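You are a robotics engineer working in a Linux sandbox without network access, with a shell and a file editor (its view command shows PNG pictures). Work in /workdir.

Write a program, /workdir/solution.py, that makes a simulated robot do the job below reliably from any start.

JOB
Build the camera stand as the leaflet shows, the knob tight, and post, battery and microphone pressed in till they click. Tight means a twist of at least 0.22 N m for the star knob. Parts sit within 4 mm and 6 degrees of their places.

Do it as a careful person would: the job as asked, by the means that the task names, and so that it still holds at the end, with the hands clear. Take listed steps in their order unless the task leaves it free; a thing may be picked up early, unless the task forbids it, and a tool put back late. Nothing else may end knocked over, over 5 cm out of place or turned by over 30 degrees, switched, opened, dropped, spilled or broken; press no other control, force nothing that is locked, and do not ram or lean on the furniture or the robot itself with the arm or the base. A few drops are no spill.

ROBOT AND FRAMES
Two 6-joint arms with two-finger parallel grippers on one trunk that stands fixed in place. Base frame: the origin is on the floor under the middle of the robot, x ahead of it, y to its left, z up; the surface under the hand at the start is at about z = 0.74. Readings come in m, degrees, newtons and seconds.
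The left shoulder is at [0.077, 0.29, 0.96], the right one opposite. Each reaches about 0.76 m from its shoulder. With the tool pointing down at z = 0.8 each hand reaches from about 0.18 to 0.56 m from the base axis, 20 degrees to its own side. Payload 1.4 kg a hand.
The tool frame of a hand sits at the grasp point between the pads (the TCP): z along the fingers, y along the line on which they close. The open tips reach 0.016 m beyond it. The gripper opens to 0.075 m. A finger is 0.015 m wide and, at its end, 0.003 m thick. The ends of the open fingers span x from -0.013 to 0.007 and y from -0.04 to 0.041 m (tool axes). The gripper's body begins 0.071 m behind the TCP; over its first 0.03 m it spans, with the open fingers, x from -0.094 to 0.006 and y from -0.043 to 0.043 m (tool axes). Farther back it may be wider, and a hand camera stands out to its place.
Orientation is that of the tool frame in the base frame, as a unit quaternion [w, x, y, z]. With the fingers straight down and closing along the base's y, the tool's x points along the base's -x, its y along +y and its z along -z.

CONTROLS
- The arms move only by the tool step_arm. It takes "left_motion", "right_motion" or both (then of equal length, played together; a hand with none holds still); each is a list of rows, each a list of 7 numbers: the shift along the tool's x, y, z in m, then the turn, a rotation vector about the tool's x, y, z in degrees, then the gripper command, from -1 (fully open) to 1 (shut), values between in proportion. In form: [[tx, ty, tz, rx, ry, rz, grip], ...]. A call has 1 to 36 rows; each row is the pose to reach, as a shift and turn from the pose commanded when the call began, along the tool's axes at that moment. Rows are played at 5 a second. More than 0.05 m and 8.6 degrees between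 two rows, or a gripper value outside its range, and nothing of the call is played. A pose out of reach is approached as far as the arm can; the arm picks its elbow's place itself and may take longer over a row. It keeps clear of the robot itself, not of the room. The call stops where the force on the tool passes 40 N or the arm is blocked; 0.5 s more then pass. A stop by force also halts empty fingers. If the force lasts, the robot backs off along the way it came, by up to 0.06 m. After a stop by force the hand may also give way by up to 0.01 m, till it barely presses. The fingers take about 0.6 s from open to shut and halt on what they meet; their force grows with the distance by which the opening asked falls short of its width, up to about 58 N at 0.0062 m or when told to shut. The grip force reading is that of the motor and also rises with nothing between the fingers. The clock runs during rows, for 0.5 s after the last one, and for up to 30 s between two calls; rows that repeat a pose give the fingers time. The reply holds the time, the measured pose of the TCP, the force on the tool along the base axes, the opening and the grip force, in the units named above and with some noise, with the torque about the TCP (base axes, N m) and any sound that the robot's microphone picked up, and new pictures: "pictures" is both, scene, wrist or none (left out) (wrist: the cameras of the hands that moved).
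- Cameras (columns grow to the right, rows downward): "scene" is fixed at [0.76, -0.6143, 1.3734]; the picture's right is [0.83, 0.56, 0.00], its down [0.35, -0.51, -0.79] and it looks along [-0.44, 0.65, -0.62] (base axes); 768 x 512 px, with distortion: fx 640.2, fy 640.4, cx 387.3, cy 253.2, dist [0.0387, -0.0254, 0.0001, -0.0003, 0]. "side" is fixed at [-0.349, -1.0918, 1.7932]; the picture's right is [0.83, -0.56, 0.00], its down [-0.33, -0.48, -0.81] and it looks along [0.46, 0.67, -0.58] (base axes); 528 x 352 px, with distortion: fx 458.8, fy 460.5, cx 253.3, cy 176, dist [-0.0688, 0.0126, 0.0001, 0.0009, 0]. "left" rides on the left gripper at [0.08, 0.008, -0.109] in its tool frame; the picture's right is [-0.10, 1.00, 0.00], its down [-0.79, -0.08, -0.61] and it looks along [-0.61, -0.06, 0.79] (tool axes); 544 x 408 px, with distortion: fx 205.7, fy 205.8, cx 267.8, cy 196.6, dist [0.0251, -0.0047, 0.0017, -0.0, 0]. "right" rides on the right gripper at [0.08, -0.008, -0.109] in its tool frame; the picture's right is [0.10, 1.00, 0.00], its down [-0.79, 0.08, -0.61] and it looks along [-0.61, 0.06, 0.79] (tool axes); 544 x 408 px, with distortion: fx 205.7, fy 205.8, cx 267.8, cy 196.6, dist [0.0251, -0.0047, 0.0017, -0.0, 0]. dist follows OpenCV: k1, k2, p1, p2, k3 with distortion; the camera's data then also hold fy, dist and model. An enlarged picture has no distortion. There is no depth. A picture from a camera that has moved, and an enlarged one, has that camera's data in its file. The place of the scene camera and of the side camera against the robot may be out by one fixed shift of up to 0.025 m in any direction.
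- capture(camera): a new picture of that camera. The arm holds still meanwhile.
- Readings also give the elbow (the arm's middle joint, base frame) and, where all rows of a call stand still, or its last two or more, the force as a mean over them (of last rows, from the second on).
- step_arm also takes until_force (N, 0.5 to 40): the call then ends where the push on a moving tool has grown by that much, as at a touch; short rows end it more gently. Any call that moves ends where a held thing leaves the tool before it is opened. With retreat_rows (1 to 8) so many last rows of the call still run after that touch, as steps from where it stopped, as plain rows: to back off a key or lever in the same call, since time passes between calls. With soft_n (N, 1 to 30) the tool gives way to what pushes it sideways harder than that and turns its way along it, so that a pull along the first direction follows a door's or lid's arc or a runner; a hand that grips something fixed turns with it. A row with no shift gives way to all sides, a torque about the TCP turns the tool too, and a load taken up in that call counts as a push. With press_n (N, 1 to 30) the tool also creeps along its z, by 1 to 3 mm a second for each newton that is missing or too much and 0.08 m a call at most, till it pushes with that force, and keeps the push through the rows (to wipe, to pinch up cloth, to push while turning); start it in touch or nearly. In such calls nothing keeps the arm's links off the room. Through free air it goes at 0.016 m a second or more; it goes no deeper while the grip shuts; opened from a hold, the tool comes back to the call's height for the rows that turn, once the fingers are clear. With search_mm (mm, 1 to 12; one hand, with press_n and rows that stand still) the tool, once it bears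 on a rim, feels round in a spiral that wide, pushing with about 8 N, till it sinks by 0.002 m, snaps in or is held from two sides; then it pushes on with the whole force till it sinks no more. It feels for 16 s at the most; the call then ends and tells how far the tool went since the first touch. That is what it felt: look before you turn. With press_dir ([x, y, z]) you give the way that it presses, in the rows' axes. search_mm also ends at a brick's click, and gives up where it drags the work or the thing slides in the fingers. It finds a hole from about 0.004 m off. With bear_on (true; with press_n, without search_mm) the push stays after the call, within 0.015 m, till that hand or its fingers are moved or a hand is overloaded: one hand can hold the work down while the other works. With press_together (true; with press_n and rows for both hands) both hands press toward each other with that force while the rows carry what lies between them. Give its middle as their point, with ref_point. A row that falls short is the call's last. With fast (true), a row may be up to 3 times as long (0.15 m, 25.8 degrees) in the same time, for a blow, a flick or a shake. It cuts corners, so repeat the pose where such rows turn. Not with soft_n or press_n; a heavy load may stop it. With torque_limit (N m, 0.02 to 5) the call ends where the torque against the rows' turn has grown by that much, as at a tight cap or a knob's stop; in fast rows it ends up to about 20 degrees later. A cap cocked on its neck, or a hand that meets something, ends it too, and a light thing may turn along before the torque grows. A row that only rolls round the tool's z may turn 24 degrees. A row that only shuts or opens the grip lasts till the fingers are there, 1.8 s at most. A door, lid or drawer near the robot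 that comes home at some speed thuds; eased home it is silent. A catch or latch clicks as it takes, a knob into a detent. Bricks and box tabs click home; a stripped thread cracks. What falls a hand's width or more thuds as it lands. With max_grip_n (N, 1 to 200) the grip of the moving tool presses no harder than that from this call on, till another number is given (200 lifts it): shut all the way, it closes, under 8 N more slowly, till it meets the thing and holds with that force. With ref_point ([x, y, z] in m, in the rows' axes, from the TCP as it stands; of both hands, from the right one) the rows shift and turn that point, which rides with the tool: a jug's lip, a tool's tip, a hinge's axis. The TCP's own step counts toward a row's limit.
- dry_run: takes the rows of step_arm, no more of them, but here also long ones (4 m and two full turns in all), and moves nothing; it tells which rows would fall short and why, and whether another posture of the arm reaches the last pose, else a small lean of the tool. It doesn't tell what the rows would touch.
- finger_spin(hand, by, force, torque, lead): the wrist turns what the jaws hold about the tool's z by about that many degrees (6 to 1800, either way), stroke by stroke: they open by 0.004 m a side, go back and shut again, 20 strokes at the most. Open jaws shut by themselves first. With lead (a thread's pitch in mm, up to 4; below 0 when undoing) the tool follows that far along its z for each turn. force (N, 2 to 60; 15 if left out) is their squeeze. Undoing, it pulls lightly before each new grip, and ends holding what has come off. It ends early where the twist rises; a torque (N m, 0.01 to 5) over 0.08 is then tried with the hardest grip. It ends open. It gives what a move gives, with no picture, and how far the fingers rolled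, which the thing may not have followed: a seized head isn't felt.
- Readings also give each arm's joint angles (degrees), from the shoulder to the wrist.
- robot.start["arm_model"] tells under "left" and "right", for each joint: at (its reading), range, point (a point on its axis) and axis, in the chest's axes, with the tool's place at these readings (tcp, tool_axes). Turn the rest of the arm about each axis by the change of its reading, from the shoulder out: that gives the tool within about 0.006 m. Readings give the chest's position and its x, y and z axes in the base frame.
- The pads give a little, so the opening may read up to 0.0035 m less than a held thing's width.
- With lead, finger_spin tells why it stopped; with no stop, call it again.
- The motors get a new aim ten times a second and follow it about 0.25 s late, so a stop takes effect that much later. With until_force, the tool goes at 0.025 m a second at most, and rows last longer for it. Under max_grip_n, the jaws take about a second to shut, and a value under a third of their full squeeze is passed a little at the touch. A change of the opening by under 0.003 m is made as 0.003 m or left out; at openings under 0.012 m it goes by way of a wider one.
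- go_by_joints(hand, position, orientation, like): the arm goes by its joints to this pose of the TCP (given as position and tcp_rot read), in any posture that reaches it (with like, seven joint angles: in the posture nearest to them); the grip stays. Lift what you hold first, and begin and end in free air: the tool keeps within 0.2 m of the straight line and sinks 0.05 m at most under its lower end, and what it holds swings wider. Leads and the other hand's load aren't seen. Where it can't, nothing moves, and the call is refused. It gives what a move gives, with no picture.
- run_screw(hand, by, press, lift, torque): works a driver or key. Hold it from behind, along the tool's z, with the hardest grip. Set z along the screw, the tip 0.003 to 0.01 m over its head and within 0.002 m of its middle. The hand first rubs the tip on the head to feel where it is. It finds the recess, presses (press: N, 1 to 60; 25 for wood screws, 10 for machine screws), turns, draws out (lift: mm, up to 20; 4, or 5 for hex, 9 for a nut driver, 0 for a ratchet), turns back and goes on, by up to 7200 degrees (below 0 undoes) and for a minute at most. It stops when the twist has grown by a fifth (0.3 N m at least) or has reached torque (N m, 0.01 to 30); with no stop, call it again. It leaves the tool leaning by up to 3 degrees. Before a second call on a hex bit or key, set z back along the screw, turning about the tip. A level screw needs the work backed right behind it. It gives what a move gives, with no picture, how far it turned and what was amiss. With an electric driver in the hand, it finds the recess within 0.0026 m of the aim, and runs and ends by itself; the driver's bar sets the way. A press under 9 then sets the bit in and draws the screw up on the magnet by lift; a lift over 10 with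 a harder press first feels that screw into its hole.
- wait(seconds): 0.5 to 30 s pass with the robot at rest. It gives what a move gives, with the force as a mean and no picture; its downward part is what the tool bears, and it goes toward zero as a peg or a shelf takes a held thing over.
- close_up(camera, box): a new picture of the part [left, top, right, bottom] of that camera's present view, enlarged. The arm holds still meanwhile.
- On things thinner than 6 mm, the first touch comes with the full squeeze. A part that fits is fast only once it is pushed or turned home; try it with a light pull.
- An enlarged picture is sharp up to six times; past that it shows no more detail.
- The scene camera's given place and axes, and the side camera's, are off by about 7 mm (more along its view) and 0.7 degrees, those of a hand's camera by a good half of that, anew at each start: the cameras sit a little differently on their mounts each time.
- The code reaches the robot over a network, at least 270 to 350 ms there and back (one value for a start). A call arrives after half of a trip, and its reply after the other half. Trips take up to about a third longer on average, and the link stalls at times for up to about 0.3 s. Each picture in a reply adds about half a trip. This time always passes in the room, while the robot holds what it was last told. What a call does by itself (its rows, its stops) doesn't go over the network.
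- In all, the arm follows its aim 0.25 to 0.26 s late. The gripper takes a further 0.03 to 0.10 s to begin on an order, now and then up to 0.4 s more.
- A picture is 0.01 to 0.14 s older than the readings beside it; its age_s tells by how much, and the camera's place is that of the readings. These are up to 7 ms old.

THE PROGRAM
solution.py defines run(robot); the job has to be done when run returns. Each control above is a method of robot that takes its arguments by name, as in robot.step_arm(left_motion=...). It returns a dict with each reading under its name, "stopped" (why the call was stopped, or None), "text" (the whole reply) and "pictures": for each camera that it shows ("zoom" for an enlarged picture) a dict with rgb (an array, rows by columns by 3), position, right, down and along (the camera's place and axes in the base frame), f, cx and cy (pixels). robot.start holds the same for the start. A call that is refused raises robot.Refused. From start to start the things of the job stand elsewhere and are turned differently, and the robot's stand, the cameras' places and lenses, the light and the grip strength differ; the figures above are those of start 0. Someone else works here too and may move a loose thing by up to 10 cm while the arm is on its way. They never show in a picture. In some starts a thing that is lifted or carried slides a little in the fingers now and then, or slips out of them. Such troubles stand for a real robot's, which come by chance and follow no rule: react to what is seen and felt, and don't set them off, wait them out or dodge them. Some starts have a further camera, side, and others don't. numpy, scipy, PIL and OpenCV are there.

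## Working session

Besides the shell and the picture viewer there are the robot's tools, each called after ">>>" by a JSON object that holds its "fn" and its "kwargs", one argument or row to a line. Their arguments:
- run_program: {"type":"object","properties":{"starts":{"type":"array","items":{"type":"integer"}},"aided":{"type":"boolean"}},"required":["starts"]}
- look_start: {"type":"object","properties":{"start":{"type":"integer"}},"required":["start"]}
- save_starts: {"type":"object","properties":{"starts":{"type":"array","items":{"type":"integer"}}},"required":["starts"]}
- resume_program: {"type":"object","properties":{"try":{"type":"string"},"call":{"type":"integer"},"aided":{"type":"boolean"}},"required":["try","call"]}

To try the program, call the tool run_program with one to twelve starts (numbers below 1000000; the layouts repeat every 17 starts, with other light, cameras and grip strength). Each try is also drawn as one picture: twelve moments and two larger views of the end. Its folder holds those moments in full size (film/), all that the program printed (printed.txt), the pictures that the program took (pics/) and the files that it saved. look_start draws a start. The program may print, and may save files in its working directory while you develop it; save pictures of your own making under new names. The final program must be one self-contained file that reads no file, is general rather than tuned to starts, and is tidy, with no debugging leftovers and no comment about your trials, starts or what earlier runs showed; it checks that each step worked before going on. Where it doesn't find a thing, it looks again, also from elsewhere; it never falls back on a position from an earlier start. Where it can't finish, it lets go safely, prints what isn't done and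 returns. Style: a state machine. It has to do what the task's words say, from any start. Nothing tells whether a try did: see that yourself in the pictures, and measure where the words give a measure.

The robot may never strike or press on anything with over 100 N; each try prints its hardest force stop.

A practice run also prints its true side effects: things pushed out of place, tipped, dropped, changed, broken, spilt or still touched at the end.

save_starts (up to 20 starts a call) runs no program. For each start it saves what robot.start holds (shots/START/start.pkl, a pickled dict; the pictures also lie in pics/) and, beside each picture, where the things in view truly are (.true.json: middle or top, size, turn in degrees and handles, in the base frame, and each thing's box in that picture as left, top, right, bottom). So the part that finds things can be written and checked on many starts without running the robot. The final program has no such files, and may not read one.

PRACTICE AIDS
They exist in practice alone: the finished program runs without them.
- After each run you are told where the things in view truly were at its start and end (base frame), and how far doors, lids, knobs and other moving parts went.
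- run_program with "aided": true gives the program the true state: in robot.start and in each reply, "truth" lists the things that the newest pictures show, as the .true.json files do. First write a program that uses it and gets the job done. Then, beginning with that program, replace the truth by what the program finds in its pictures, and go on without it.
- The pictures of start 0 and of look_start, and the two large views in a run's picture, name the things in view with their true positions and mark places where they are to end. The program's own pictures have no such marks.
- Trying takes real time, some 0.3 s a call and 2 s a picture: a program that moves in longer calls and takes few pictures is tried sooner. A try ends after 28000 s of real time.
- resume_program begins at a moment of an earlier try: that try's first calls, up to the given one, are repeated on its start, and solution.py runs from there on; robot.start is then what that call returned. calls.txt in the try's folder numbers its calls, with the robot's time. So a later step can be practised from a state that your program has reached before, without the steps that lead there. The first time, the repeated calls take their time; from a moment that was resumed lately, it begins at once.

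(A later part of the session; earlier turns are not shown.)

```bash
cd /workdir/dev; cat src/c_parts.py
```

```text
# --------------------------------------------------- the parts, measured in mm

def plate_shape():
    s = Shape(3)
    s.box(0, 0, 200, 140, 0, 12, 3.0)
    grid = rectangle(23, -12, 85.3, 85.3)
    for k in range(4):
        s.edge((*grid[k], 12.2), (*grid[k - 1], 12.2), Z, Z)
    s.step = 1.5
    s.frame(-75, 0, (38, 38), (24.8, 24.8), 12, 40, 0.5)
    s.rod(78, 50, 11, 12, 31.5)
    s.circle(78, 50, 3.2, 31.5, (-1, 0), (0, 1))
    return s.done()


def block_shape():
    s = Shape(3)
    s.frame(0, 32.5, (52, 65), (28, 28), 0, 34, ends=(1,))
    s.box(0, -32.5, 52, 65, 0, 28, ends=(1,))
    s.outline(rectangle(0, 0, 52, 130), 0, 1, 1.0, ends=(0,))
    s.outline(rectangle(0, -32.5, 8.8, 8.8)[::-1], 27, 28, 0.3, ends=(1,))
    return s.done()


def post_shape():
    s = Shape()
    s.box(0, 0, 24, 24, 0, 100)
    s.box(0, 0, 16, 16, 100, 166)
    s.step = 1
    s.turned(0, 0, [(3.8, 166), (3.8, 177.5), (2, 180)], (0, 2))
    return s.done()


def spacer_shape():
    s = Shape(1.5)
    s.frame(0, 0, (28, 28), (16.7, 16.7), 0, 28)
    return s.done()


def hub_and_bar(end):
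    s = Shape(1.5)
    s.frame(0, 0, (30, 30), (16.7, 16.7), 0, 20)
    s.step = 2
    for y in (-1, 1):
        for z, normal in ((0, -Z), (11.6, Z)):
            s.edge((16, 8 * y, z), (end - 1, 8 * y, z), y * Y, normal, 1.0)
    s.block((15, end), (-8, 8), (0, 11.6))
    return s


def lamp_shape():
    s = hub_and_bar(65)
    for radius, out in ((45, 1), (27, -1)):
        s.circle(110, 0, radius - 0.4 * out, 11, (out, 0), (0, 1))
        s.circle(110, 0, radius - 0.4 * out, 0.4, (out, 0), (0, -1))
    for k in range(12):
        s.solid([(110 + r * np.cos(a), r * np.sin(a), z)
                 for a in (k * np.pi / 6, (k + 1) * np.pi / 6) for r in (28.2, 44.6) for z in (0, 11)])
    return s.done()


def arm_shape():
    s = hub_and_bar(77)
    s.frame(110.5, 0, (66, 56), (58.2, 48.1), 0, 18)
    s.outline(rectangle(110.5, 0, 48, 39.5)[::-1], 2, 3, 0.3, ends=(1,))
    for g in (-0.5, 0.5):
        s.block((110.5 + 48 * g, 110.5 + 58.2 * g), (-24, 24), (0, 3))
        s.block((81.5, 139.5), (39.5 * g, 48 * g), (0, 3))
    return s.done()


def knob_shape():
    s = Shape(1.5)
    s.rod(0, 0, 11.5, 0, 14.5, rims=(0,))
    star = [(20, 17.9, 16, 17.9)[k % 4] * rz(k * np.pi / 12)[:2, 0] for k in range(24)]
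    s.outline(star, 14.5, 26, 0, uprights=False)
    for k in range(6):
        R = rz(k * np.pi / 3)
        s.edge(R @ [20, 0, 15.5], R @ [20, 0, 25], R @ rz(0.7) @ X, R @ rz(-0.7) @ X)
        lobe = [(0, 0)] + [star[(4 * k + j) % 24] for j in (-2, 0, 2)]
        s.solid([(x, y, z) for x, y in lobe for z in (14.5, 26)])
    return s.done()


def camera_shape():
    s = Shape()
    s.rod(0, 0, 17.7, 0, 22, rims=(0,))
    s.box(0, 0, 56, 46, 22, 73, 1.5)
    s.frame(0, 0, (50, 40), (43, 33), 73, 80, 0.6)
    return s.done()


def battery_shape():
    s = Shape(1.5)
    s.box(0, 0, 42, 32, 0, 20, 1.3)
    return s.done()


def microphone_shape():
    s = Shape(1.5)
    s.turned(0, 0, [(1.2, 0), (3, 1.5), (3, 18)], (0,))
    s.turned(0, 0, [(7.9, 18), (7.9, 62.5), (6, 66)], (0,))
    s.turned(0, 0, [(7.5, 66), (12.7, 71.5), (12.7, 84), (11, 93), (5, 98)], (0, 4))
    return s.done()


class Part:
    """A thing of the kit. Lengths are given in mm and kept in m.

    tint: red over green and blue over green, then the least and most brightness, as logarithms against the table.
    ups: which of its directions point up when it rests on the table; the first is how it is laid out.
    turns, flips: its shape looks the same after 1/turns of a turn about z, and (flips) upside down.
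    grips: (place, line of closing, width, drawback); a drawback of 3 or more serves only to fetch the part.
    host, seat: what it is mounted on, and where. It meets its close fit `tight` above the seat, and is free
    of the host `clear` above it. mark: (middle, half width, half height) of a face with print or a display.
    accent: some points of another colour, and its tint.
    """

    def __init__(self, shape, tint, mass=0.0, ups=(Z,), turns=1, flips=False, grips=(), host=None, seat=(0, 0, 0),
                 tight=0.0, clear=0.0, clicks=False, mark=None, accent=None):
        self.shape, self.tint, self.mass, self.host, self.clicks = shape, tint, mass, host, clicks
        self.stands_out = np.hypot(*tint[:2]) > 0.2 or tint[3] < -0.3
        self.seat, self.tight, self.clear = shift(*np.array(seat) * MM), tight * MM, clear * MM
        self.mark = None if mark is None else np.array(mark, float) * MM
        self.accent = accent and (np.array(accent[0]) * MM, accent[1])
        self.turns = [pose(rz(2 * np.pi * k / turns)) for k in range(turns)]
        self.flip = shift(*shape.middle) @ pose(rx(np.pi)) @ shift(*-shape.middle)
        self.likenesses = self.turns + [self.flip @ S for S in self.turns] * flips
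        self.goals = [S for S in self.likenesses if mark is None or norm(apply(S, self.mark[0]) - self.mark[0]) < MM]
        self.grips = [(np.array(at) * MM, np.array(line, float), width * MM, cost) for at, line, width, cost in grips]
        self.rests = [self.resting(up) for up in ups]
        self.skin = self.surface_points()

    def resting(self, up):
        """Its pose on a table at height 0 with this direction up, and its centre of mass over the origin."""
        R = Rotation.align_vectors([Z, X], [unit(up), np.cross(Y + 0.01 * Z, up)], [1, 1e-6])[0].as_matrix()
        T = pose(R, -R @ self.shape.centre)
        return shift(z=-apply(T, self.shape.corners)[:, 2].min()) @ T

    def surface_points(self):
        """Points on its edges and through its body, some 7 mm apart."""
        low, high = self.shape.corners.min(0), self.shape.corners.max(0)
        grid = np.stack(np.meshgrid(*[np.arange(a + 3 * MM, b, 9 * MM) for a, b in zip(low, high)]), -1).reshape(-1, 3)
        points = np.vstack([self.shape.corners, self.shape.point, grid[self.shape.distance(grid) < 0]])
        return points[np.unique(np.floor(points / (7 * MM)), axis=0, return_index=True)[1]]


BAR_GRIPS = [((0, 0, 11), Y, 30, 0), ((0, 0, 15), Y, 30, 0.2), ((29, 0, 6), Y, 16, 0.4), ((50, 0, 6), Y, 16, 1.0), ((0, 0, 17), X, 30, 1.0)]
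RING_GRIPS = [(110 * X + 36 * rz(a)[:, 0] + 6 * Z, rz(a)[:, 0], 18, 3) for a in np.arange(-6, 7) * np.pi / 8]
TRAY_GRIPS = [((110, 0, 10), Y, 56, 3), ((110, 0, 15), X, 66, 4)]
PARTS = {
    "plate": Part(plate_shape(), (-0.04, 0.06, -3.0, -0.45)),
    "block": Part(block_shape(), (0.19, -0.27, -1.4, 0.3)),
    "post": Part(post_shape(), (-0.02, 0.03, -1.2, 0.4), 0.12, (X, Z), turns=4, host="plate", seat=(-75, 0, 12),
                 tight=28, clear=28, clicks=True,
                 grips=[((0, 0, 125), Y, 16, 0), ((0, 0, 150), Y, 16, 0.3), ((0, 0, 80), Y, 24, 0.2)]),
    "lamp": Part(lamp_shape(), (-0.01, 0.02, -0.4, 1.0), 0.06, (Z, (-0.06, 0, -1)), host="post", seat=(0, 0, 100), tight=66, clear=80,
                 grips=BAR_GRIPS + RING_GRIPS),
    "spacer": Part(spacer_shape(), (0.17, -0.85, -1.8, 0.3), 0.02, (Z, X), turns=4, flips=True, host="post",
                   seat=(0, 0, 120), tight=46, clear=60, grips=[((0, 0, 14), Y, 28, 0), ((0, 0, 19), Y, 28, 0.15)]),
    "arm": Part(arm_shape(), (-0.25, 0.35, -2.5, -0.3), 0.05,
                (Z, (-0.02, 0, -1), (0.14, 1, 0), (0.14, -1, 0)), host="post", seat=(0, 0, 148), tight=18, clear=32,
                grips=BAR_GRIPS + TRAY_GRIPS),
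    "knob": Part(knob_shape(), (0.82, -0.04, -2.0, 0.0), 0.02, (Z, -Z, (0, 1, 0.43)), turns=6, host="post", seat=(0, 0, 168),
                 tight=12, clear=12, grips=[((0, 0, 20), Y, 33, 0)]),
    "camera": Part(camera_shape(), (-0.03, 0.07, -2.2, 0.1), 0.12, (Z, X, Y, -Z), turns=2, host="arm", seat=(110.5, 0, -19),
                   tight=15, clear=37, grips=[((0, 0, 55), Y, 46, 0), ((0, 0, 55), X, 56, 0.1)],
                   mark=((0, -23, 47.5), (23, 0, 0), (0, 0, 21))),
    "battery": Part(battery_shape(), (-0.38, -0.16, -1.9, 0.0), 0.05, (Z, X, Y), turns=2, flips=True, host="camera",
                    seat=(0, 0, 73), tight=7, clear=7, clicks=True,
                    grips=[((0, 0, z), *across, (z - 13) / 15) for z in (13, 15.5, 18) for across in ((Y, 32), (X, 42))],
                    mark=((0, 0, 20), (17, 0, 0), (0, 12, 0))),
    "microphone": Part(microphone_shape(), (-0.02, 0.04, -3.0, -0.45), 0.03, ((1, 0, 0.075),), turns=24, host="plate",
                       seat=(78, 50, 13.5), tight=18, clear=18, clicks=True,
                       accent=([(0, 0, 4), (0, 0, 8), (0, 0, 12), (0, 0, 15)], (0.16, -0.48, -1.3, 0.6)),
                       grips=[((0, 0, 40), Y, 16, 0), ((0, 0, 53), Y, 16, 0.1), ((0, 0, 78), Y, 25, 0.6)]),
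}
TABLE_TINT = (0.0, 0.0, -0.75, 1.5)
STEPS = ["post", "lamp", "spacer", "arm", "knob", "camera", "battery", "microphone"]
POST_IN_BLOCK = shift(0, 32.5 * MM, 8 * MM)


# ------------------------------------------------------- the robot's own shape

FULL_OPENING = 0.075
FINGER = [(15, -5, 7, 2.5, 2.7), (0, -17.3, 7, 3, 5.5), (-12, -25, 7, 3, 7.6), (-48, -51, 7.2, 4, 22.5),
          (-69, -94, 7.2, 6, 27)]    # z, back and front x, thickness at the back and at the front


def add_finger(s, sign, gap):
    def at(x, y, z):
        return x, sign * (y + gap), z
    s.edge(at(7, 0.3, 13.6), at(7, 1.9, 13.6), X, Z - 0.9 * X, count=8)
    s.edge(at(6.7, 3, 14), at(6.8, 7.6, -12.1), X, sign * Y - X, count=25)
    s.edge(at(6.8, 7.6, -12.1), at(7.2, 23.3, -50.5), X, sign * Y - X, count=30)
    back = [at(-6.7, 0, 12), at(-17.3, 0, 0), at(-30, 0, -20), at(-44, 0, -40)]
    for a, b in zip(back, back[1:]):
        s.edge(a, b, -sign * Y, -X, count=12)
    for pair in zip(FINGER, FINGER[1:]):
        s.solid([at(x, y, z) for z, x0, x1, y0, y1 in pair for x, y in ((x1, 0), (x1, y1), (x0, 0), (x0, y0))])
    return s


def hand_shape():
    s = Shape()
    s.block((-94, 10), (-48, 48), (-101, -66))
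    s.rod(-44, 0, 34, -215, -101)
    s.block((-96, -70), (-20, 20), (-128, -101))
    return s.done()


def rod_shape(radius, length):
    s = Shape()
    s.rod(0, 0, radius, -radius / 2, length + radius / 2)
    return s.done()


def finger_balls():
    """Balls (x, y, z, radius) that fill a shut finger on the +y side."""
    levels, balls = np.array(FINGER[::-1]), []
    for z in (14.5, 10, 5, 0, -6, -13, -21, -30, -40, -51, -62):
        x0, x1, y0, y1 = (np.interp(z, levels[:, 0], levels[:, k]) for k in range(1, 5))
        for t in np.linspace(0, 1, int((x1 - x0) / (5 + y1 / 3)) + 2):
            radius = (y0 + t * (y1 - y0)) / 2
            balls.append((x0 + radius + t * (x1 - x0 - 2 * radius), radius, z, radius))
    return np.array(balls) * MM


OPEN_FINGERS = add_finger(add_finger(Shape(), -1, 37.5), 1, 37.5).done()
FINGERS = {sign: add_finger(Shape(), sign, 0).done() for sign in (-1, 1)}
HAND, LINK, WRIST, STALK = hand_shape(), rod_shape(38, 260), rod_shape(48, 74), rod_shape(16, 105)
FINGER_BALLS = finger_balls()
HAND_BALLS = np.array([(x, y, -85, 16) for x in (-80, -55, -30, -8) for y in (-32, 0, 32)]
                      + [(x, y, -76, 6) for x in (-89, -45, 1) for y in (-40, -20, 0, 20, 40)]
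                      + [(-44, 0, z, 32) for z in (-112, -140, -168, -195)] + [(-82, 0, -112, 20)]
                      + [(x, 0, -113, 10) for x in (5, 25, 45, 62)] + [(87, y, -117, 20) for y in (-7, 7)]) * MM
```

```bash
cd /workdir/dev; cat src/d_view.py src/e_belief.py
```

```text
# ---------------------------------------------------------------- pictures

def gradients_of(image, blur, valid=None):
    """The colour gradients of an image, and the strength that grain alone gives."""
    smooth = cv2.GaussianBlur(image, (0, 0), blur)
    gx, gy = (cv2.Sobel(smooth, cv2.CV_32F, *d, scale=0.125) for d in ((1, 0), (0, 1)))
    strength = np.sqrt((gx[::2, ::2] ** 2 + gy[::2, ::2] ** 2).sum(2))
    if valid is not None and valid[::2, ::2].any():
        strength = strength[valid[::2, ::2]]
    return gx, gy, max(float(np.percentile(strength, 35)), 0.025)


def edges_of(gx, gy, grain):
    """For eight directions, how much each pixel looks like an edge across that direction."""
    xx, yy, xy = (np.einsum("ijk,ijk->ij", a, b) for a, b in ((gx, gx), (gy, gy), (gx, gy)))
    energy = xx + yy + np.float32(1e-9)
    strength = energy / (energy + np.float32((3 * grain + 0.06) ** 2))
    maps = []
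    for a in np.arange(8, dtype=np.float32) * np.float32(np.pi / 8):
        share = (xx * np.cos(a) ** 2 + yy * np.sin(a) ** 2 + xy * np.sin(2 * a)) / energy
        maps.append(cv2.GaussianBlur(strength * (np.square(share * share) - np.float32(0.2)), (0, 0), 0.7))
    return np.array(maps)


def direction_bins(normals):
    return np.round(np.arctan2(normals[:, 1], normals[:, 0]) / (np.pi / 8)).astype(int) % 8


class View:
    """One picture without distortion, with its colour gradients at several scales."""

    def __init__(self, picture):
        rgb = np.asarray(picture["rgb"], np.uint8)
        self.f = float(picture["f"])
        self.centre = np.array([picture["cx"], picture["cy"]], float)
        if "dist" in picture and np.any(picture["dist"]):
            lens = np.array([[self.f, 0, self.centre[0]], [0, picture.get("fy", self.f), self.centre[1]], [0, 0, 1]])
            ideal = np.array([[self.f, 0, self.centre[0]], [0, self.f, self.centre[1]], [0, 0, 1]])
            maps = cv2.initUndistortRectifyMap(lens, np.array(picture["dist"], float), None, ideal,
                                               rgb.shape[1::-1], cv2.CV_32FC1)
            rgb = cv2.remap(rgb, *maps, cv2.INTER_CUBIC, borderMode=cv2.BORDER_REPLICATE)
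        self.rgb, self.size = rgb, np.array(rgb.shape[1::-1])
        u, _, v = np.linalg.svd(np.array([picture["right"], picture["down"], picture["along"]], float).T)
        self.stated_pose = pose(u @ v, picture["position"])
        self.images = [np.sqrt(rgb.astype(np.float32) + 4)]
        self.gradients, self.edge_maps, self.tint_maps, self.overheads = {}, {}, {}, {}
        self.colours = np.log(cv2.GaussianBlur(rgb.astype(np.float32), (0, 0), 1.0) + 8)
        self.white = None

    def project(self, points):
        return self.centre + self.f * points[..., :2] / np.maximum(points[..., 2:], 1e-3)

    def ray(self, pixel):
        return np.r_[(np.asarray(pixel, float) - self.centre) / self.f, 1.0]

    def inside(self, pixels, border=3):
        return ((pixels > border) & (pixels < self.size - 1 - border)).all(-1)

    def at(self, image, pixels):
        u, v = np.clip(np.round(pixels).astype(int), 0, self.size - 1).T
        return image[v, u]

    def tint_map(self, tint):
        """How well each pixel's colour, taken against the table's, agrees with a tint."""
        if tint not in self.tint_maps:
            red, green, blue = np.moveaxis(self.colours - self.white, 2, 0)
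            bright = (red + green + blue) / 3
            off = np.hypot(red - green - tint[0], blue - green - tint[1]) / (0.1 + 0.4 * np.hypot(*tint[:2]))
            within = np.clip(np.minimum(bright - tint[2], tint[3] - bright) / 0.2 + 0.5, 0, 1)
            self.tint_maps[tint] = (within / (1 + off ** 6)).astype(np.float32)
        return self.tint_maps[tint]

    def image(self, level):
        """The picture at half the size per level."""
        while len(self.images) <= level:
            self.images.append(cv2.pyrDown(self.images[-1]))
        return self.images[level]

    def gradient(self, level):
        if level not in self.gradients:
            self.gradients[level] = gradients_of(self.image(level), 0.9 if level == 0 else 0.5)
        return self.gradients[level]

    def edge_map(self, level):
        if level not in self.edge_maps:
            self.edge_maps[level] = edges_of(*self.gradient(level))
        return self.edge_maps[level]

    def edges_near(self, pixels, normals, level, reach):
        """For each pixel the likeliest edge along its normal: its offset in pixels and how clear it is."""
        gx, gy, grain = self.gradient(level)
        steps = np.arange(-reach - 1, reach + 1.1, 0.5)
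        tangents = normals[:, ::-1] * [-1, 1]
        line = pixels[:, None] / 2 ** level + steps[:, None] * normals[:, None]
        sx = sy = 0
        for slide in (-1.5, 0, 1.5):
            at = (line + slide * tangents[:, None]).astype(np.float32)
            sx = sx + cv2.remap(gx, at, None, cv2.INTER_LINEAR) / 3
            sy = sy + cv2.remap(gy, at, None, cv2.INTER_LINEAR) / 3
        across = np.linalg.norm(sx * normals[:, None, :1] + sy * normals[:, None, 1:], axis=2)
        straight = across ** 2 / ((sx * sx + sy * sy).sum(2) + 1e-9)
        before, here, after = across[:, :-2], across[:, 1:-1], across[:, 2:]
        merit = ((here >= before) & (here > after)) * np.sqrt(here) * straight[:, 1:-1] ** 2
        merit = merit * np.exp(-0.5 * (steps[1:-1] / (0.6 * reach)) ** 2)
        rows, best = np.arange(len(pixels)), merit.argmax(1)
        a, b, c = before[rows, best], here[rows, best], after[rows, best]
        offset = steps[1:-1][best] + 0.25 * (a - c) / np.minimum(a - 2 * b + c, -1e-9)
        clear = (merit[rows, best] > 0) * b * b / (b * b + (2 * grain + 0.03) ** 2) * straight[rows, best + 1] ** 2
        return np.clip(offset, -reach - 1, reach + 1) * 2 ** level, clear


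class Match:
    """Fits a shape's edges to a picture. Poses are those of the shape in the camera's frame."""

    def __init__(self, view, shape, blockers=(), tint=None):
        self.view, self.shape, self.blockers, self.tint = view, shape, blockers, tint

    def unblocked(self, points):
        """Which of the points, given in the camera's frame, are in the picture with no other thing before them."""
        seen = self.view.inside(self.view.project(points)) & (points[:, 2] > 0.02)
        for shape, back, margin in self.blockers:
            if seen.any():
                seen[seen] = ~shape.hides(back[:3, 3], apply(back, points[seen]), margin)
        return seen

    def tint_share(self, T):
        """How much of the shape's picture has the thing's colour."""
        points = apply(T, self.shape.inner)
        pixels = self.view.project(points[self.unblocked(points)])
        return float(self.view.at(self.view.tint_map(self.tint), pixels).mean()) if len(pixels) > 3 else 1.0

    def shows_accent(self, T, spots, tint):
        points = apply(T, spots)
        pixels = self.view.project(points[self.unblocked(points)])
        near = cv2.dilate(self.view.tint_map(tint), np.ones((3, 3)))
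        return len(pixels) > 1 and self.view.at(near, pixels).mean() > 0.4

    def samples(self, T, most=500):
        """The edge points in sight, their pixels and normals, and which are outlines."""
        points, along, is_outline, seen = self.shape.contour(inv(T)[:3, 3])
        self.possible = max(int(seen.sum()), 1)
        placed = apply(T, points)
        pixels = self.view.project(placed)
        seen[seen] = self.unblocked(placed[seen])
        self.in_sight = int(seen.sum())
        keep = np.flatnonzero(seen)
        if len(keep) > most:
            keep = keep[np.linspace(0, len(keep) - 1, most).astype(int)]
        ahead = self.view.project(placed[keep] + 1e-4 * along[keep] @ T[:3, :3].T)
        normals = unit(ahead - pixels[keep])[:, ::-1] * [1, -1]
        self.kept = keep
        return points[keep], pixels[keep], normals, is_outline[keep]

    def slopes(self, T, points, normals):
        """Pixels along each normal per unit of the shape's twist."""
        placed = apply(T, points)
        depth = placed[:, 2:]
        g = self.view.f / depth * np.c_[normals, -(normals * placed[:, :2] / depth).sum(1)] @ T[:3, :3]
        return np.c_[g, np.cross(points, g)]

    def level_for(self, T, pixel_size):
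        """The coarsest level at which a pixel covers no more than pixel_size on the shape."""
        per_metre = self.view.f / max(apply(T, self.shape.middle)[2], 0.05)
        return int(np.clip(np.floor(np.log2(pixel_size * per_metre)), 0, 4))

    def slide(self, T, level, reach):
        """The best shift of the shape across the picture, within reach pixels: its merit and the pose."""
        points, pixels, normals, is_outline = self.samples(T, 160)
        if len(points) < 12:
            return -1.0, T
        maps = self.view.edge_map(level)
        r = int(np.ceil(reach / 2 ** level))
        key = (level, r)
        if key not in self.view.edge_maps:
            self.view.edge_maps[key] = np.pad(maps, ((0, 0), (r + 1, r + 1), (r + 1, r + 1)))
        padded = self.view.edge_maps[key]
        cells = np.round(pixels / 2 ** level).astype(int) + 1
        total = np.zeros((2 * r + 1, 2 * r + 1), np.float32)
        for (u, v), b, twice in zip(cells, direction_bins(normals), is_outline):
            total += padded[b, v:v + 2 * r + 1, u:u + 2 * r + 1] * np.float32(1 + twice)
        grid = np.arange(-r, r + 1) / max(r, 1)
        total = total / (len(points) + is_outline.sum() + 10) - 0.04 * (grid[:, None] ** 2 + grid ** 2)
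        if self.tint:
            key = (level, r, self.tint)
            if key not in self.view.edge_maps:
                self.view.edge_maps[key] = np.pad(self.view.tint_map(self.tint)[::2 ** level, ::2 ** level], r + 1)
            inner = self.view.project(apply(T, self.shape.inner[::len(self.shape.inner) // 24 + 1]))
            cells = np.round(inner[self.view.inside(inner, 2 ** level)] / 2 ** level).astype(int) + 1
            for u, v in cells:
                total += 0.25 / len(cells) * self.view.edge_maps[key][v:v + 2 * r + 1, u:u + 2 * r + 1]
        v, u = np.unravel_index(total.argmax(), total.shape)
        middle = apply(T, points.mean(0))
        seen_at = self.view.project(middle) + np.array([u - r, v - r]) * 2 ** level
        return float(total[v, u]), shift(*(self.view.ray(seen_at) * middle[2] - middle)) @ T

    def refine(self, T, expected, covariance, coarsest, finest):
        """Draws the pose T onto the edges, held toward the expected pose by its covariance."""
        stiffness = np.linalg.inv(covariance)
        information = pull = None
        for level in [*range(coarsest, finest - 1, -1), finest]:
            for reach in (3, 2):
                points, pixels, normals, is_outline = self.samples(T)
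                if len(points) < 12:
                    return None
                offset, clear = self.view.edges_near(pixels, normals, level, reach)
                J = self.slopes(T, points, normals)
                per_mm = self.view.f * MM / apply(T, points)[:, 2]
                scatter = np.hypot(0.45 * 2 ** level, per_mm * np.where(is_outline, 0.08, 0.22))
                weight = clear / scatter ** 2 * min(0.4, 16 / max(clear.sum(), 1))
                drift, step = untwist(inv(expected) @ T), np.zeros(6)
                for width in (4, 3, 2, 2):
                    w = weight / (1 + ((offset - J @ step) / (width * scatter)) ** 2) ** 2
                    information, pull = J.T @ (w[:, None] * J), J.T @ (w * offset)
                    step = np.linalg.solve(information + stiffness, pull - stiffness @ drift)
                T = T @ twist(step)
        hits = clear * np.exp(-0.5 * ((offset - J @ step) / (1.5 * scatter)) ** 2)
        share = 1.0 + is_outline
        drift = untwist(inv(expected) @ T)
        self.last = points, normals, offset - J @ step, w, hits
        return Fit(T, information, pull - information @ step, float((hits * share).sum() / share.sum()),
                   self.in_sight / self.possible, float(np.sqrt(drift @ stiffness @ drift)), self.in_sight)

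    def locate(self, expected, covariance, turns=(0.0,)):
        """The best fit within what the covariance allows, also trying these turns about the shape's z."""
        middle = self.shape.middle
        placed = apply(expected, middle)
        if placed[2] < 0.03:
            return None
        across = np.vstack([self.slopes(expected, middle[None], n[None]) for n in np.eye(2)])
        doubt = across @ covariance @ across.T
        reach = min(3 * np.sqrt(np.linalg.eigvalsh(doubt)[-1]), 0.3 * self.view.size[0])
        level = self.level_for(expected, np.clip(self.shape.radius / 14, 1.4 * MM, 2.6 * MM))
        finest = self.level_for(expected, 0.3 * MM)
        rest = covariance - covariance @ across.T @ np.linalg.solve(doubt, across @ covariance)
        starts = [expected @ pose(rz(a)) for a in turns]
        pixel = 2 ** level * placed[2] / self.view.f
        starts = [T @ twist(d) for T in starts for d in self.variations(expected, rest, pixel, 45 // len(turns))]
        if len(starts) > 1 or reach > 1.5 * 2 ** level:
            ranked = sorted((self.slide(T, level, reach) for T in starts), key=lambda r: -r[0])
            starts = []
            for merit, T in ranked:
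                if merit > 0.7 * ranked[0][0] and len(starts) < 3 and all(
                        np.abs(self.view.project(apply(T, self.shape.corners))
                               - self.view.project(apply(S, self.shape.corners))).max() > 3 * 2 ** level
                        for S in starts):
                    starts.append(T)
        fits = []
        for T in starts:
            turn = min(turns, key=lambda a: abs(wrap(a - yaw_of(inv(expected) @ T))))
            fits.append(self.refine(T, expected @ pose(rz(turn)), covariance, level, finest))
        return max((f for f in fits if f), key=lambda f: f.score - 0.003 * f.surprise ** 2, default=None)

    def variations(self, T, covariance, pixel, most):
        """Twists that cover the covariance in steps which deform the shape's picture by some three pixels."""
        corners = self.shape.corners[::3]
        J = np.vstack([self.slopes(T, corners, np.tile(n, (len(corners), 1))) for n in np.eye(2)])
        J *= apply(T, self.shape.middle)[2] / self.view.f / pixel / np.sqrt(len(corners))
        values, vectors = np.linalg.eigh(covariance)
        root = vectors * np.sqrt(np.maximum(values, 0))
        _, effects, ways = np.linalg.svd(J @ root, full_matrices=False)
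        grid = np.zeros((1, 6))
        for k, effect in enumerate(effects[:4]):
            count = int(min(2.5 * effect / 2.5 + 0.3, 5))
            steps = np.arange(-count, count + 1) * max(2.5 / max(effect, 1e-9), 0.5)
            grid = (grid[:, None] + steps[:, None] * ways[k]).reshape(-1, 6)
        return grid[np.argsort((grid ** 2).sum(1))[:max(most, 1)]] @ root.T


class Fit:
    """A fitted pose, with the information and the remaining pull of the edges on its twist."""

    def __init__(self, T, information, pull, score, share_seen, surprise, count):
        self.pose, self.information, self.pull = T, information, pull
        self.score, self.share_seen, self.surprise, self.count = score, share_seen, surprise, count


class Overhead:
    """A picture laid flat on level planes over the table, where a resting part looks the same everywhere."""

    CELL, RIM = 3 * MM, 48
    GRID = np.stack(np.meshgrid(np.arange(0.12, 0.84, CELL), np.arange(-0.5, 0.54, CELL), [TABLE]), -1)[:, :, 0]

    def __init__(self, view, eye, blockers):
        self.view, self.eye, self.layers = view, eye, {}
        coarse = apply(inv(eye), self.GRID[::3, ::3] + 0.012 * Z)
        seen = Match(view, None, [(*b[:2], b[2] + 4 * MM) for b in blockers]).unblocked(coarse.reshape(-1, 3)).reshape(coarse.shape[:2])
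        self.open = np.kron(seen, np.ones((3, 3), np.float32))[:self.GRID.shape[0], :self.GRID.shape[1]]
        depth = np.median(coarse[seen][:, 2]) if seen.any() else 1.0
        self.level = int(np.clip(np.round(np.log2(0.8 * self.CELL * view.f / depth)), 0, 4))

    def layer(self, height, tint=None):
        """The edge maps on the plane at this height, or the map of a tint."""
        key = round(height / (4 * MM)), tint
        if key not in self.layers:
            pixels = self.view.project(apply(inv(self.eye), self.GRID + key[0] * 4 * MM * Z))
            valid = self.view.inside(pixels)
            pixels = pixels.clip(-9, 9999).astype(np.float32)
            if tint:
                maps = cv2.remap(self.view.tint_map(tint), pixels, None, cv2.INTER_LINEAR)[None]
            else:
                flat = cv2.remap(self.view.image(self.level), pixels / 2 ** self.level, None, cv2.INTER_LINEAR,
                                 borderMode=cv2.BORDER_REPLICATE)
                maps = edges_of(*gradients_of(flat, 0.5, valid))
            self.layers[key] = np.pad(maps * (valid * self.open), ((0, 0), (self.RIM,) * 2, (self.RIM,) * 2))
        return self.layers[key]

    def merits(self, part, rest):
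        """For each cell, how well the part in this resting pose fits there at its best yaw, and that yaw."""
        shape, (rows, columns) = part.shape, self.open.shape
        points, along, _, seen = shape.contour(apply(inv(rest), 2 * Z))
        points, along = apply(rest, points[seen]), along[seen] @ rest[:3, :3].T
        upper = np.flatnonzero(points[:, 2] > 4 * MM)
        upper = upper[np.linspace(0, len(upper) - 1, min(len(upper), 56)).astype(int)]
        points, normals = points[upper], np.cross(along[upper], Z)
        inner = apply(rest, shape.inner[np.linspace(0, len(shape.inner) - 1, 17).astype(int)])
        tinted, in_sight = self.layer(np.median(inner[:, 2]), part.tint)[0], np.pad(self.open, self.RIM)
        around = np.vstack([points + 11 * MM * normals, points - 11 * MM * normals]) * [1, 1, 0]
        around = around[~shape.hides(apply(inv(rest), 2 * Z), apply(inv(rest), around), 8 * MM)]
        around = around[np.linspace(0, len(around) - 1, 20).astype(int)]
        bare = self.layer(np.median(inner[:, 2]), TABLE_TINT)[0] * (1 - part.stands_out * tinted) + 0.6 * (1 - in_sight)
        if part.accent:
            spots = apply(rest, part.accent[0])
            accent = cv2.dilate(self.layer(spots[0, 2], part.accent[1])[0], np.ones((3, 3)))

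        def gather(maps, places):
            total = np.zeros((rows, columns), np.float32)
            for image, (u, v) in zip(maps, np.round(places[:, :2] / self.CELL).astype(int) + self.RIM):
                total += image[v:v + rows, u:u + columns]
            return total / len(places)

        period = 2 * np.pi / (len(part.turns) if abs(rest[2, 2]) > 0.9 else 1)
        best, yaws = np.full((rows, columns), -1, np.float32), np.zeros((rows, columns))
        for yaw in np.linspace(0, period, int(period * max(shape.radius / (7 * MM), 5)), endpoint=False):
            R = rz(yaw).T
            edges = gather([self.layer(z)[b] for z, b in zip(points[:, 2], direction_bins(normals @ R))], points @ R)
            share = np.maximum(gather([in_sight] * len(inner), inner @ R), 0.7)
            merit = (edges + 0.08) * (0.25 + gather([tinted] * len(inner), inner @ R) / share) / share
            merit *= np.minimum(gather([bare] * len(around), around @ R) + 0.15, 1) ** 2
            if part.accent:
                merit *= 0.3 + gather([accent] * len(spots), spots @ R)
            yaws[merit > best] = yaw
            best = np.maximum(best, merit)
        return best, yaws


# ------------------------------------------------------------------ belief

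SETTLED = (0.03, 0.03, 0.03, 0.02, 0.02, 0.02)
BACKLASH = 0.13 * DEG
WANDER = np.radians([0.08, 0.1, 0.15, 0.2, 0.15, 0.15])


def gravity_torques(side, q):
    T, points, axes = chain(side, q)
    links = [(1, 1.3, (points[1] + points[2]) / 2), (2, 1.0, (points[2] + points[3]) / 2),
             (3, 0.45, (points[3] + points[4]) / 2), (4, 0.4, points[4]), (5, 0.7, points[4] + 0.08 * T[:3, 2])]
    torques = np.zeros(6)
    for last, mass, middle in links:
        lever = middle - points[:last + 1]
        torques[:last + 1] += 9.81 * mass * (lever[:, 0] * axes[:last + 1, 1] - lever[:, 1] * axes[:last + 1, 0])
    return torques


def about(T, point, covariance):
    """A covariance given in the base's axes about a point, as one of the twist of the frame T."""
    A = adjoint(inv(T) @ shift(*point))
    return A @ covariance @ A.T


class Belief:
    """Where cameras, hands and parts truly are: a Kalman filter over a tree of frames.

    A hand's frame follows from its joint readings and their errors (offset, sag and a wandering rest).
    Every other frame has a pose in its parent, which is None for the room.
    """

    def __init__(self):
        self.covariance = np.zeros((0, 0))
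        self.slot, self.value, self.parent = {}, {}, {}
        self.joints, self.play = {}, {}

    def __contains__(self, name):
        return name in self.value

    def put(self, name, parent, value, covariance):
        if name not in self.slot:
            self.slot[name] = slice(len(self.covariance), len(self.covariance) + len(covariance))
            self.covariance = np.pad(self.covariance, (0, len(covariance)))
        at = self.slot[name]
        self.covariance[at], self.covariance[:, at] = 0, 0
        self.covariance[at, at] = covariance
        self.value[name], self.parent[name] = value, parent

    def add_arm(self, side, q):
        self.put(side + " base", None, shift(*shoulder(side)), spread(8, 4, 3, 0.5, 0.6, 0.3))
        errors = np.radians([0] * 6 + [0, 0.06, -0.04, 0.3, 0.3, 0] + [0] * 6)
        sigmas = np.r_[np.radians([0.8, 0.9, 1.1, 2.6, 1.6, 2.6, 0, 0.06, 0.15, 0.4, 0.7, 0.5]), WANDER]
        self.put(side, side + " base", errors, np.diag(sigmas ** 2))
        self.joints[side], self.play[side] = q, 0.0

    def forget(self, name):
        self.value.pop(name, None)

    def loosen(self, name, covariance):
        self.covariance[self.slot[name], self.slot[name]] += covariance

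    def note_joints(self, side, q, travel=0.0):
        """New readings; the wandering error fades and grows anew with the way travelled."""
        change = q - self.joints[side]
        self.play[side] = np.clip(self.play[side] - change[0], -BACKLASH, BACKLASH)
        self.joints[side] = q
        kept = np.exp(-max(travel, norm(change)) / 0.6)
        at = slice(self.slot[side].stop - 6, self.slot[side].stop)
        self.value[side][12:] *= kept
        self.covariance[at] *= kept
        self.covariance[:, at] *= kept
        self.covariance[at, at] += np.diag((1 - kept ** 2) * WANDER ** 2 + (0.01 * DEG) ** 2)

    def joint_error(self, side, q):
        offset, sag, wander = self.value[side].reshape(3, 6)
        return offset + sag * gravity_torques(side, q) + wander + np.eye(6)[0] * self.play[side]

    def mounting(self, side):
        return self.value[side + " base"] @ shift(*-shoulder(side))

    def where(self, name):
        if name is None:
            return np.eye(4)
        if name in SIDE:
            q = self.joints[name]
            return self.mounting(name) @ tool_pose(name, q + self.joint_error(name, q))
        return self.where(self.parent[name]) @ self.value[name]

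    def slope(self, name):
        """The frame's own twist per unit of each state."""
        J = np.zeros((6, len(self.covariance)))
        if name in SIDE:
            q = self.joints[name] + self.joint_error(name, self.joints[name])
            T = tool_pose(name, q)
            turning = adjoint(pose(T[:3, :3].T)) @ jacobian(name, q)
            J[:, self.slot[name]] = np.hstack([turning, turning * gravity_torques(name, q), turning])
            J[:, self.slot[name + " base"]] = adjoint(inv(T) @ shift(*shoulder(name)))
        elif name is not None:
            J = adjoint(inv(self.value[name])) @ self.slope(self.parent[name])
            J[:, self.slot[name]] += np.eye(6)
        return J

    def between(self, a, b):
        """The pose of b in a, and its slope."""
        T = inv(self.where(a)) @ self.where(b)
        return T, self.slope(b) - adjoint(inv(T)) @ self.slope(a)

    def doubt(self, a, b):
        """The pose of b in a, and its covariance."""
        T, J = self.between(a, b)
        return T, J @ self.covariance @ J.T

    def observe(self, a, b, measured, covariance, extra=np.zeros(6)):
        """Takes in a measurement of b in a: the pose `measured`, moved on by the twist `extra`."""
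        before, step = dict(self.value), np.zeros(len(self.covariance))
        for _ in range(3):
            T, J = self.between(a, b)
            gain = np.linalg.solve(J @ self.covariance @ J.T + covariance, J @ self.covariance).T
            step = gain @ (untwist(inv(T) @ measured) + extra + J @ step)
            for name, value in before.items():
                change = step[self.slot[name]]
                self.value[name] = value + change if name in SIDE else value @ twist(change)
        keep = np.eye(len(step)) - gain @ J
        self.covariance = keep @ self.covariance @ keep.T + gain @ covariance @ gain.T

    def transform(self, name, rows):
        F = np.eye(len(self.covariance))
        F[self.slot[name]] = rows
        self.covariance = F @ self.covariance @ F.T

    def attach(self, name, parent):
        """Hands a frame over to another parent, leaving it where it is."""
        self.value[name], J = self.between(parent, name)
        self.parent[name] = parent
        self.transform(name, J)

    def relabel(self, name, symmetry):
        """Takes an equivalent pose of a symmetric part as its pose."""
        self.value[name] = self.value[name] @ symmetry
        self.transform(name, adjoint(inv(symmetry)) @ np.eye(len(self.covariance))[self.slot[name]])

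    def root(self, name):
        """The hand that carries this part, or the lowest part of the pile that it belongs to."""
        while name not in SIDE and self.parent[name] is not None:
            name = self.parent[name]
        return name
```

```bash
cd /workdir/dev; cat src/f_sight.py base.py harness.py
```

```text
# ------------------------------------------------------------------- sight

SIDE_MOUNTS = {side: pose(Rotation.from_matrix([[0.097 * s, -0.7871, -0.6091], [0.9953, 0.0767 * s, 0.0594 * s],
                                                [0, -0.612, 0.7909]]).as_matrix(), (0.08, -0.008 * s, -0.109))
               for side, s in SIDE.items()}
ON_TABLE = spread(300, 300, 0.3, 0.1, 0.1, 30)
WORK_AREA = np.array([(x, y, TABLE) for x in np.arange(0.2, 0.8, 0.06) for y in np.arange(-0.42, 0.5, 0.06)])


def along_link(a, b):
    z = unit(b - a)
    x = unit(np.cross(z, (0.1, 1, 0.01)))
    return pose(np.array([x, np.cross(z, x), z]).T, a)


class Sight:
    """Keeps the belief true to the pictures: follows the parts that are known and seeks the others."""

    def __init__(self, robot, belief, openings):
        self.robot, self.belief, self.openings = robot, belief, openings
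        self.lenses, self.whites, self.frames = {}, {}, {}
        self.marks = {name: 0.0 for name, part in PARTS.items() if part.mark is not None}
        for camera, picture in robot.start["pictures"].items():
            view = self.lenses[camera] = View(picture)
            if camera in SIDE:
                self.frames[camera] = camera + " eye"
                belief.put(camera + " eye", camera, SIDE_MOUNTS[camera], spread(3.5, 3.5, 6, 0.4, 0.4, 0.4))
            else:
                self.frames[camera] = camera
                belief.put(camera, None, view.stated_pose, spread(14, 14, 18, 0.6, 0.6, 0.6))

    def known(self):
        return [name for name in PARTS if name in self.belief]

    def snap(self, camera, points=None, border=0.02):
        """A new picture: the whole view, or enlarged round these points. None if they are out of view."""
        if points is None:
            return self.develop(camera, self.robot.capture(camera=camera)["pictures"][camera], True)
        lens = self.lenses[camera]
        placed = apply(inv(self.belief.where(self.frames[camera])), points)
        placed = placed[(placed[:, 2] > 0.03) & lens.inside(lens.project(placed), -20)]
        if not len(placed):
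            return None
        pixels, margin = lens.project(placed), lens.f * border / np.median(placed[:, 2])
        low, high = pixels.min(0) - margin, pixels.max(0) + margin
        half = lens.size / 2 * np.clip(((high - low) / lens.size).max(), 1 / 6, 0.95)
        middle = np.clip((low + high) / 2, half, lens.size - half)
        box = [int(round(v)) for v in np.r_[middle - half, middle + half]]
        return self.develop(camera, self.robot.close_up(camera=camera, box=box)["pictures"]["zoom"], False)

    def develop(self, camera, picture, whole):
        view = View(picture)
        view.camera, view.frame = camera, self.frames[camera]
        if whole or camera not in self.whites:
            points = apply(inv(self.belief.where(view.frame)), WORK_AREA[np.abs(WORK_AREA[:, 0] - 0.44) < 0.2])
            seen = Match(view, None, self.blockers(view.frame)).unblocked(points)
            colours = view.at(view.colours, view.project(points[seen]))
            if len(colours) > 15:
                colours = colours[np.argsort(colours.sum(1))]
                self.whites[camera] = np.median(colours[len(colours) // 2:len(colours) * 9 // 10], 0)
        view.white = self.whites.get(camera, np.percentile(view.colours[::8, ::8], 75, (0, 1)))
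        return view

    def blockers(self, frame, but=None):
        """Whatever may stand before a thing: its shape, the camera's pose in it, and a margin."""
        belief, things = self.belief, []
        for side in SIDE:
            tool, mounting = belief.where(side), belief.mounting(side)
            things += [(FINGERS[s], tool @ shift(y=s * self.openings[side] / 2), 1.5 * MM) for s in (-1, 1)]
            things.append((HAND, tool, 4 * MM))
            if frame != side + " eye":
                joints = apply(mounting, chain(side, belief.joints[side])[1])
                stalk = apply(tool, [(-0.015, 0, -0.113), (0.09, 0, -0.115)])
                things += [(shape, along_link(a, b), 0.0) for shape, a, b in (
                    (LINK, joints[1], joints[2]), (LINK, joints[2], joints[3]), (WRIST, joints[3], joints[4]),
                    (STALK, *stalk))]
        things += [(PARTS[name].shape, belief.where(name), 0.8 * MM) for name in self.known() if name != but]
        eye = belief.where(frame)
        return [(shape, inv(T) @ eye, margin) for shape, T, margin in things]

    def matcher(self, view, name):
        return Match(view, PARTS[name].shape, self.blockers(view.frame, name), PARTS[name].tint)

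    def take_in(self, view, name, fit):
        covariance = np.linalg.inv(fit.information + np.linalg.inv(spread(200, 200, 200, 100, 100, 100)))
        self.belief.observe(view.frame, name, fit.pose, covariance, covariance @ fit.pull)

    def calibrate(self, view):
        """Places a hand's camera on its hand by the open fingers."""
        expected, covariance = self.belief.doubt(view.frame, view.camera)
        fit = Match(view, OPEN_FINGERS).locate(expected, covariance)
        trace("fingers", view.camera, fit and round(fit.score, 2))  #dev
        if fit is None or fit.score < 0.5:
            return False
        fit.information = np.linalg.inv(np.linalg.inv(fit.information) + spread(0.25, 0.15, 0.3, 0.4, 0.4, 0.4))
        fit.pull = np.zeros(6)
        self.take_in(view, view.camera, fit)
        return True

    def follow(self, view, name, slack=None):
        """Looks for a part where it is believed to be, or within `slack` (a covariance of its pose) of that.

        True if it is there, False if it should be in sight but is not, None if the picture cannot tell.
        """
        match = self.matcher(view, name)
        expected, covariance = self.belief.doubt(view.frame, name)
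        match.samples(expected)
        if match.in_sight < 25 or match.in_sight < 0.15 * match.possible:
            return None
        well_seen = match.in_sight > 0.5 * match.possible
        fit = match.locate(expected, 2 * covariance + spread(*SETTLED) + (0 if slack is None else slack))
        good = fit is not None and self.credible(match, fit, 0.42 if slack is None else 0.48)
        trace_fit(self, view, name, match, fit, expected, good, slack)  #dev
        if not good:
            return False if well_seen else None
        self.belief.loosen(name, spread(*SETTLED) + (0 if slack is None else slack))
        self.take_in(view, name, fit)
        self.read_mark(view, name)
        return True

    @staticmethod
    def credible(match, fit, least):
        return (fit.score > least + 4 / fit.count and fit.count >= 25 and fit.surprise < 5
                and match.tint_share(fit.pose) > 0.35)

    def read_mark(self, view, name):
        """Tells the marked face of a part from the plain one opposite, and turns the belief round if need be."""
        part = PARTS[name]
        if part.mark is None:
            return
        reverse = part.flip if len(part.likenesses) > len(part.turns) else part.turns[1]
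        middle, width, height = part.mark
        face = np.array([middle + a * width + b * height for a in np.linspace(-1, 1, 15) for b in np.linspace(-1, 1, 9)])
        match, T = self.matcher(view, name), self.belief.between(view.frame, name)[0]
        for sign, S in ((1, T), (-1, T @ reverse)):
            points = apply(S, face)
            facing = -unit(points.mean(0)) @ S[:3, :3] @ unit(np.cross(width, height))
            pixels = view.project(points[match.unblocked(points)])
            if facing > 0.25 and len(pixels) > 0.6 * len(face) and np.ptp(pixels, axis=0).min() > 14:
                low, high = np.percentile(view.at(view.colours, pixels).mean(1), (8, 92))
                self.marks[name] += sign * facing * np.clip((high - low - 0.38) / 0.2, -1, 1)
                trace("mark", name, sign, round(high - low, 2), round(self.marks[name], 2))  #dev
        if self.marks[name] < 0:
            self.belief.relabel(name, reverse)
            self.marks[name] *= -1

    def look(self, camera, names, points=None, slack=None, border=0.02):
        """Takes an enlarged picture of some points (or of the first part) and follows the parts in it."""
        if points is None:
            points = apply(self.belief.where(names[0]), PARTS[names[0]].shape.corners)
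        view = self.snap(camera, points, border)
        slack = slack or {}
        return {name: view and self.follow(view, name, slack.get(name)) for name in names if name in self.belief}

    def guesses(self, view, name, rests, near=None, within=1.0):
        """The likeliest resting poses of a part in a picture, the best first."""
        part, eye = PARTS[name], self.belief.where(view.frame)
        stamp = tuple(self.known())
        if stamp not in view.overheads:
            view.overheads = {stamp: Overhead(view, eye, self.blockers(view.frame, name))}
        flat, results = view.overheads[stamp], []
        for rest in rests:
            merits, yaws = flat.merits(part, rest)
            if near is not None:
                merits[np.linalg.norm(flat.GRID[..., :2] - near[:2], axis=2) > within] = 0
            for _ in range(4):
                v, u = np.unravel_index(merits.argmax(), merits.shape)
                results.append((merits[v, u], pose(rz(yaws[v, u]), flat.GRID[v, u]) @ rest))
                cv2.circle(merits, (int(u), int(v)), 7, 0, -1)
        results.sort(key=lambda r: -r[0])
        trace("guesses", view.camera, name, [(round(float(m), 2), (T[:2, 3] * 1e3).round().tolist()) for m, T in results[:4]])  #dev
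        return [T for merit, T in results if merit > max(0.6 * results[0][0], 0.1) and self.free(name, T)][:4]

    def free(self, name, T):
        """Whether a part could be there without running through another."""
        points = apply(T, PARTS[name].shape.inner)
        return all((PARTS[thing].shape.distance(apply(inv(self.belief.where(thing)), points)) < -MM).mean() < 0.1
                   for thing in self.known() if thing != name and self.belief.root(thing) != name)

    def judge(self, view, name, T, lean=0.3):
        """Fits a part round a guessed resting pose; gives the fit if it is credible."""
        match, eye = self.matcher(view, name), self.belief.where(view.frame)
        room, doubt = self.belief.doubt(view.frame, None)
        covariance = (about(T, apply(T, PARTS[name].shape.centre), spread(4, 4, lean, lean, lean, 6))
                      + adjoint(inv(T)) @ doubt @ adjoint(inv(T)).T)
        fit = match.locate(inv(eye) @ T, covariance)
        good = fit is not None and fit.share_seen > 0.45 and self.credible(match, fit, 0.4)
        if good and PARTS[name].accent:
            good = match.shows_accent(fit.pose, *PARTS[name].accent)
        trace_fit(self, view, name, match, fit, inv(eye) @ T, good, "judge")  #dev
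        return fit if good else None

    def adopt(self, view, name, T, fit, lean=0.0):
        """Takes a part as resting on the table, seen as the fit says."""
        part = PARTS[name]
        seen = self.belief.where(view.frame) @ fit.pose
        T = pose(rz(yaw_of(seen @ inv(T)))) @ T
        T[:2, 3] += (apply(seen, part.shape.centre) - apply(T, part.shape.centre))[:2]
        covariance = ON_TABLE + spread(0, 0, lean, lean, lean, 0)
        self.belief.put(name, None, T, about(T, apply(T, part.shape.centre), covariance))
        self.take_in(view, name, fit)
        if name in self.marks:
            self.marks[name] = 0.0
            self.read_mark(view, name)
import sys,glob,pickle,time,os
for f in sorted(glob.glob('/workdir/dev/src/*.py')): exec(compile(open(f).read(),f,'exec'))
np.set_printoptions(precision=2,suppress=True,linewidth=200)
sys.path.insert(0,'/workdir');from tile import tile
TRUE={'plate':('stand plate',(0,0,20)),'post':('square post',(0,0,90)),'block':('post block',(0,0,17)),'spacer':('square spacer',(0,0,14)),'lamp':('ring lamp',(70,0,10)),'arm':('camera arm',(64,0,10)),'camera':('video camera',(0,0,40)),'battery':('camera battery',(0,0,10.3)),'knob':('star knob',(0,0,13)),'microphone':('microphone',(0,0,49))}
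def true_pose(truth,n):
    t=[t for t in truth if t['name']==TRUE[n][0]]
    if not t: return None
    return pose(rz(t[0]['yaw']*DEG),t[0]['centre'])@shift(*-np.array(TRUE[n][1])*MM)
def overlay(view,m,T,gamma=0.7,im=None):
    if im is None: im=np.ascontiguousarray((255*(view.rgb/255.)**gamma).astype(np.uint8))
    _,px,n,o=m.samples(T,3000)
    for p,k in zip(px,o): cv2.circle(im,tuple(np.round(p*16).astype(int)),14,(0,255,0) if k else (0,255,255),-1,cv2.LINE_AA,4)
    return im
def mount0(h):
    s=SIDE[h];R=np.array([[0.097*s,0.9953,0],[-0.7871,0.0767*s,-0.612],[-0.6091,0.0594*s,0.7909]]).T;u,_,v=np.linalg.svd(R);return pose(u@v,[0.08,-0.008*s,-0.109])
def plot(x,y,w=300,h=200,label=''):
    im=np.full((h,w,3),255,np.uint8);x=np.array(x,float);y=np.array(y,float)
    u=10+(x-x.min())/(np.ptp(x)+1e-9)*(w-20);v=h-14-(y-y.min())/(np.ptp(y)+1e-9)*(h-34)
    P=np.c_[u,v].round().astype(np.int32);cv2.polylines(im,[P],False,(120,120,255),1,cv2.LINE_AA)
    for p in P: cv2.circle(im,tuple(map(int,p)),2,(0,0,0),-1)
    cv2.putText(im,f'{label} y {y.min():.2f}..{y.max():.2f} x {np.ptp(x):.2f}',(25,12),0,.4,(200,0,0),1,cv2.LINE_AA);cv2.rectangle(im,(0,0),(w-1,h-1),(0,0,0))
    return im
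import json
def shot(s):
    st=pickle.load(open(f'/workdir/shots/{s}/start.pkl','rb'));tr={}
    for f in glob.glob(f'/workdir/shots/{s}/pics/*.true.json'):
        for t in json.load(open(f))['things']: tr[t['name']]=t
    return st,list(tr.values())
import pickle,time,os,sys
from kin import *
np.set_printoptions(precision=2,suppress=True,linewidth=200)
class Cam:
    def __init__(s,p):
        s.T=pose(np.array([p['right'],p['down'],p['along']]).T,p['position'])
        u,_,v=np.linalg.svd(s.T[:3,:3]);s.T[:3,:3]=u@v
        s.K=np.array([[p['f'],0,p['cx']],[0,p.get('fy',p['f']),p['cy']],[0,0,1]])
        s.dist=np.array(p.get('dist',np.zeros(5)),float);s.h,s.w=p['rgb'].shape[:2]
    def proj(s,P):
        Q=app(inv(s.T),np.atleast_2d(P))
        return cv2.projectPoints(Q,np.zeros(3),np.zeros(3),s.K,s.dist)[0][:,0]
    def box(s,P,r,minzoom=None):
        c=s.proj(P)[0];d=app(inv(s.T),P)[2];k=s.K[0,0]*r/d
        hh=max(k,s.h/12);hw=hh*s.w/s.h
        hh=min(hh,s.h/2);hw=min(hw,s.w/2)
        c=np.clip(c,[hw,hh],[s.w-hw,s.h-hh])
        return [int(round(v)) for v in (c[0]-hw,c[1]-hh,c[0]+hw,c[1]+hh)]
class Dev:
    def __init__(s,robot):
        s.robot=robot;s.C={h:read_pose(robot.start,h) for h in SIDE};s.g={h:-1 for h in SIDE};s.r=robot.start;s.log=[]
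        s.f=open('log.txt','w');s.t0=time.time();s.keep('start',robot.start)
    def p(s,*a): print(*a,file=s.f,flush=True)
    def keep(s,tag,r):
        s.log.append((tag,{h:c.copy() for h,c in s.C.items()},r));return r
    def save(s):
        s.p('real',time.time()-s.t0,s.t0);pickle.dump(s.log,open('log.pkl','wb'))
    def rows(s,h,T,g,n=None,step=0.045,astep=8):
        D=inv(s.C[h])@T;v=rotvec(D);n=n or int(max(1,np.ceil(np.linalg.norm(D[:3,3])/step),np.ceil(np.degrees(np.linalg.norm(v))/astep)))
        return [[*map(float,D[:3,3]*k/n),*map(float,np.degrees(v)*k/n),float(g)] for k in range(1,n+1)]
    def go(s,h,T,tag='',g=None,hold=0,pictures='none',n=None,**kw):
        if g is not None: s.g[h]=g
        rows=s.rows(h,T,s.g[h],n);rows+=[rows[-1]]*hold
        s.r=r=s.robot.step_arm(**{h+'_motion':rows},pictures=pictures,**kw);s.C[h]=read_pose(r,h) if r['stopped'] else T.copy()
        s.show(h,tag);return s.keep(tag,r)
    def show(s,h,tag):
        r=s.r;T=read_pose(r,h)
        s.p(tag,h,r['time_s'],'p',T[:3,3]*1e3,'err',(T[:3,3]-s.C[h][:3,3])*1e3,np.degrees(rotvec(T@inv(s.C[h]))),'F',r[h+'_ft_force'],r[h+'_ft_torque'],'w',r[h+'_grip_width'],r[h+'_grasp_force'],r['stopped'],
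          [l for l in r['text'].split('\n') if not l.startswith(('left_','right_','chest','time_s')) and 'joints allow' not in l])
    def zoom(s,cam,box,tag):
        return s.keep(tag,s.robot.close_up(camera=cam,box=box))
```

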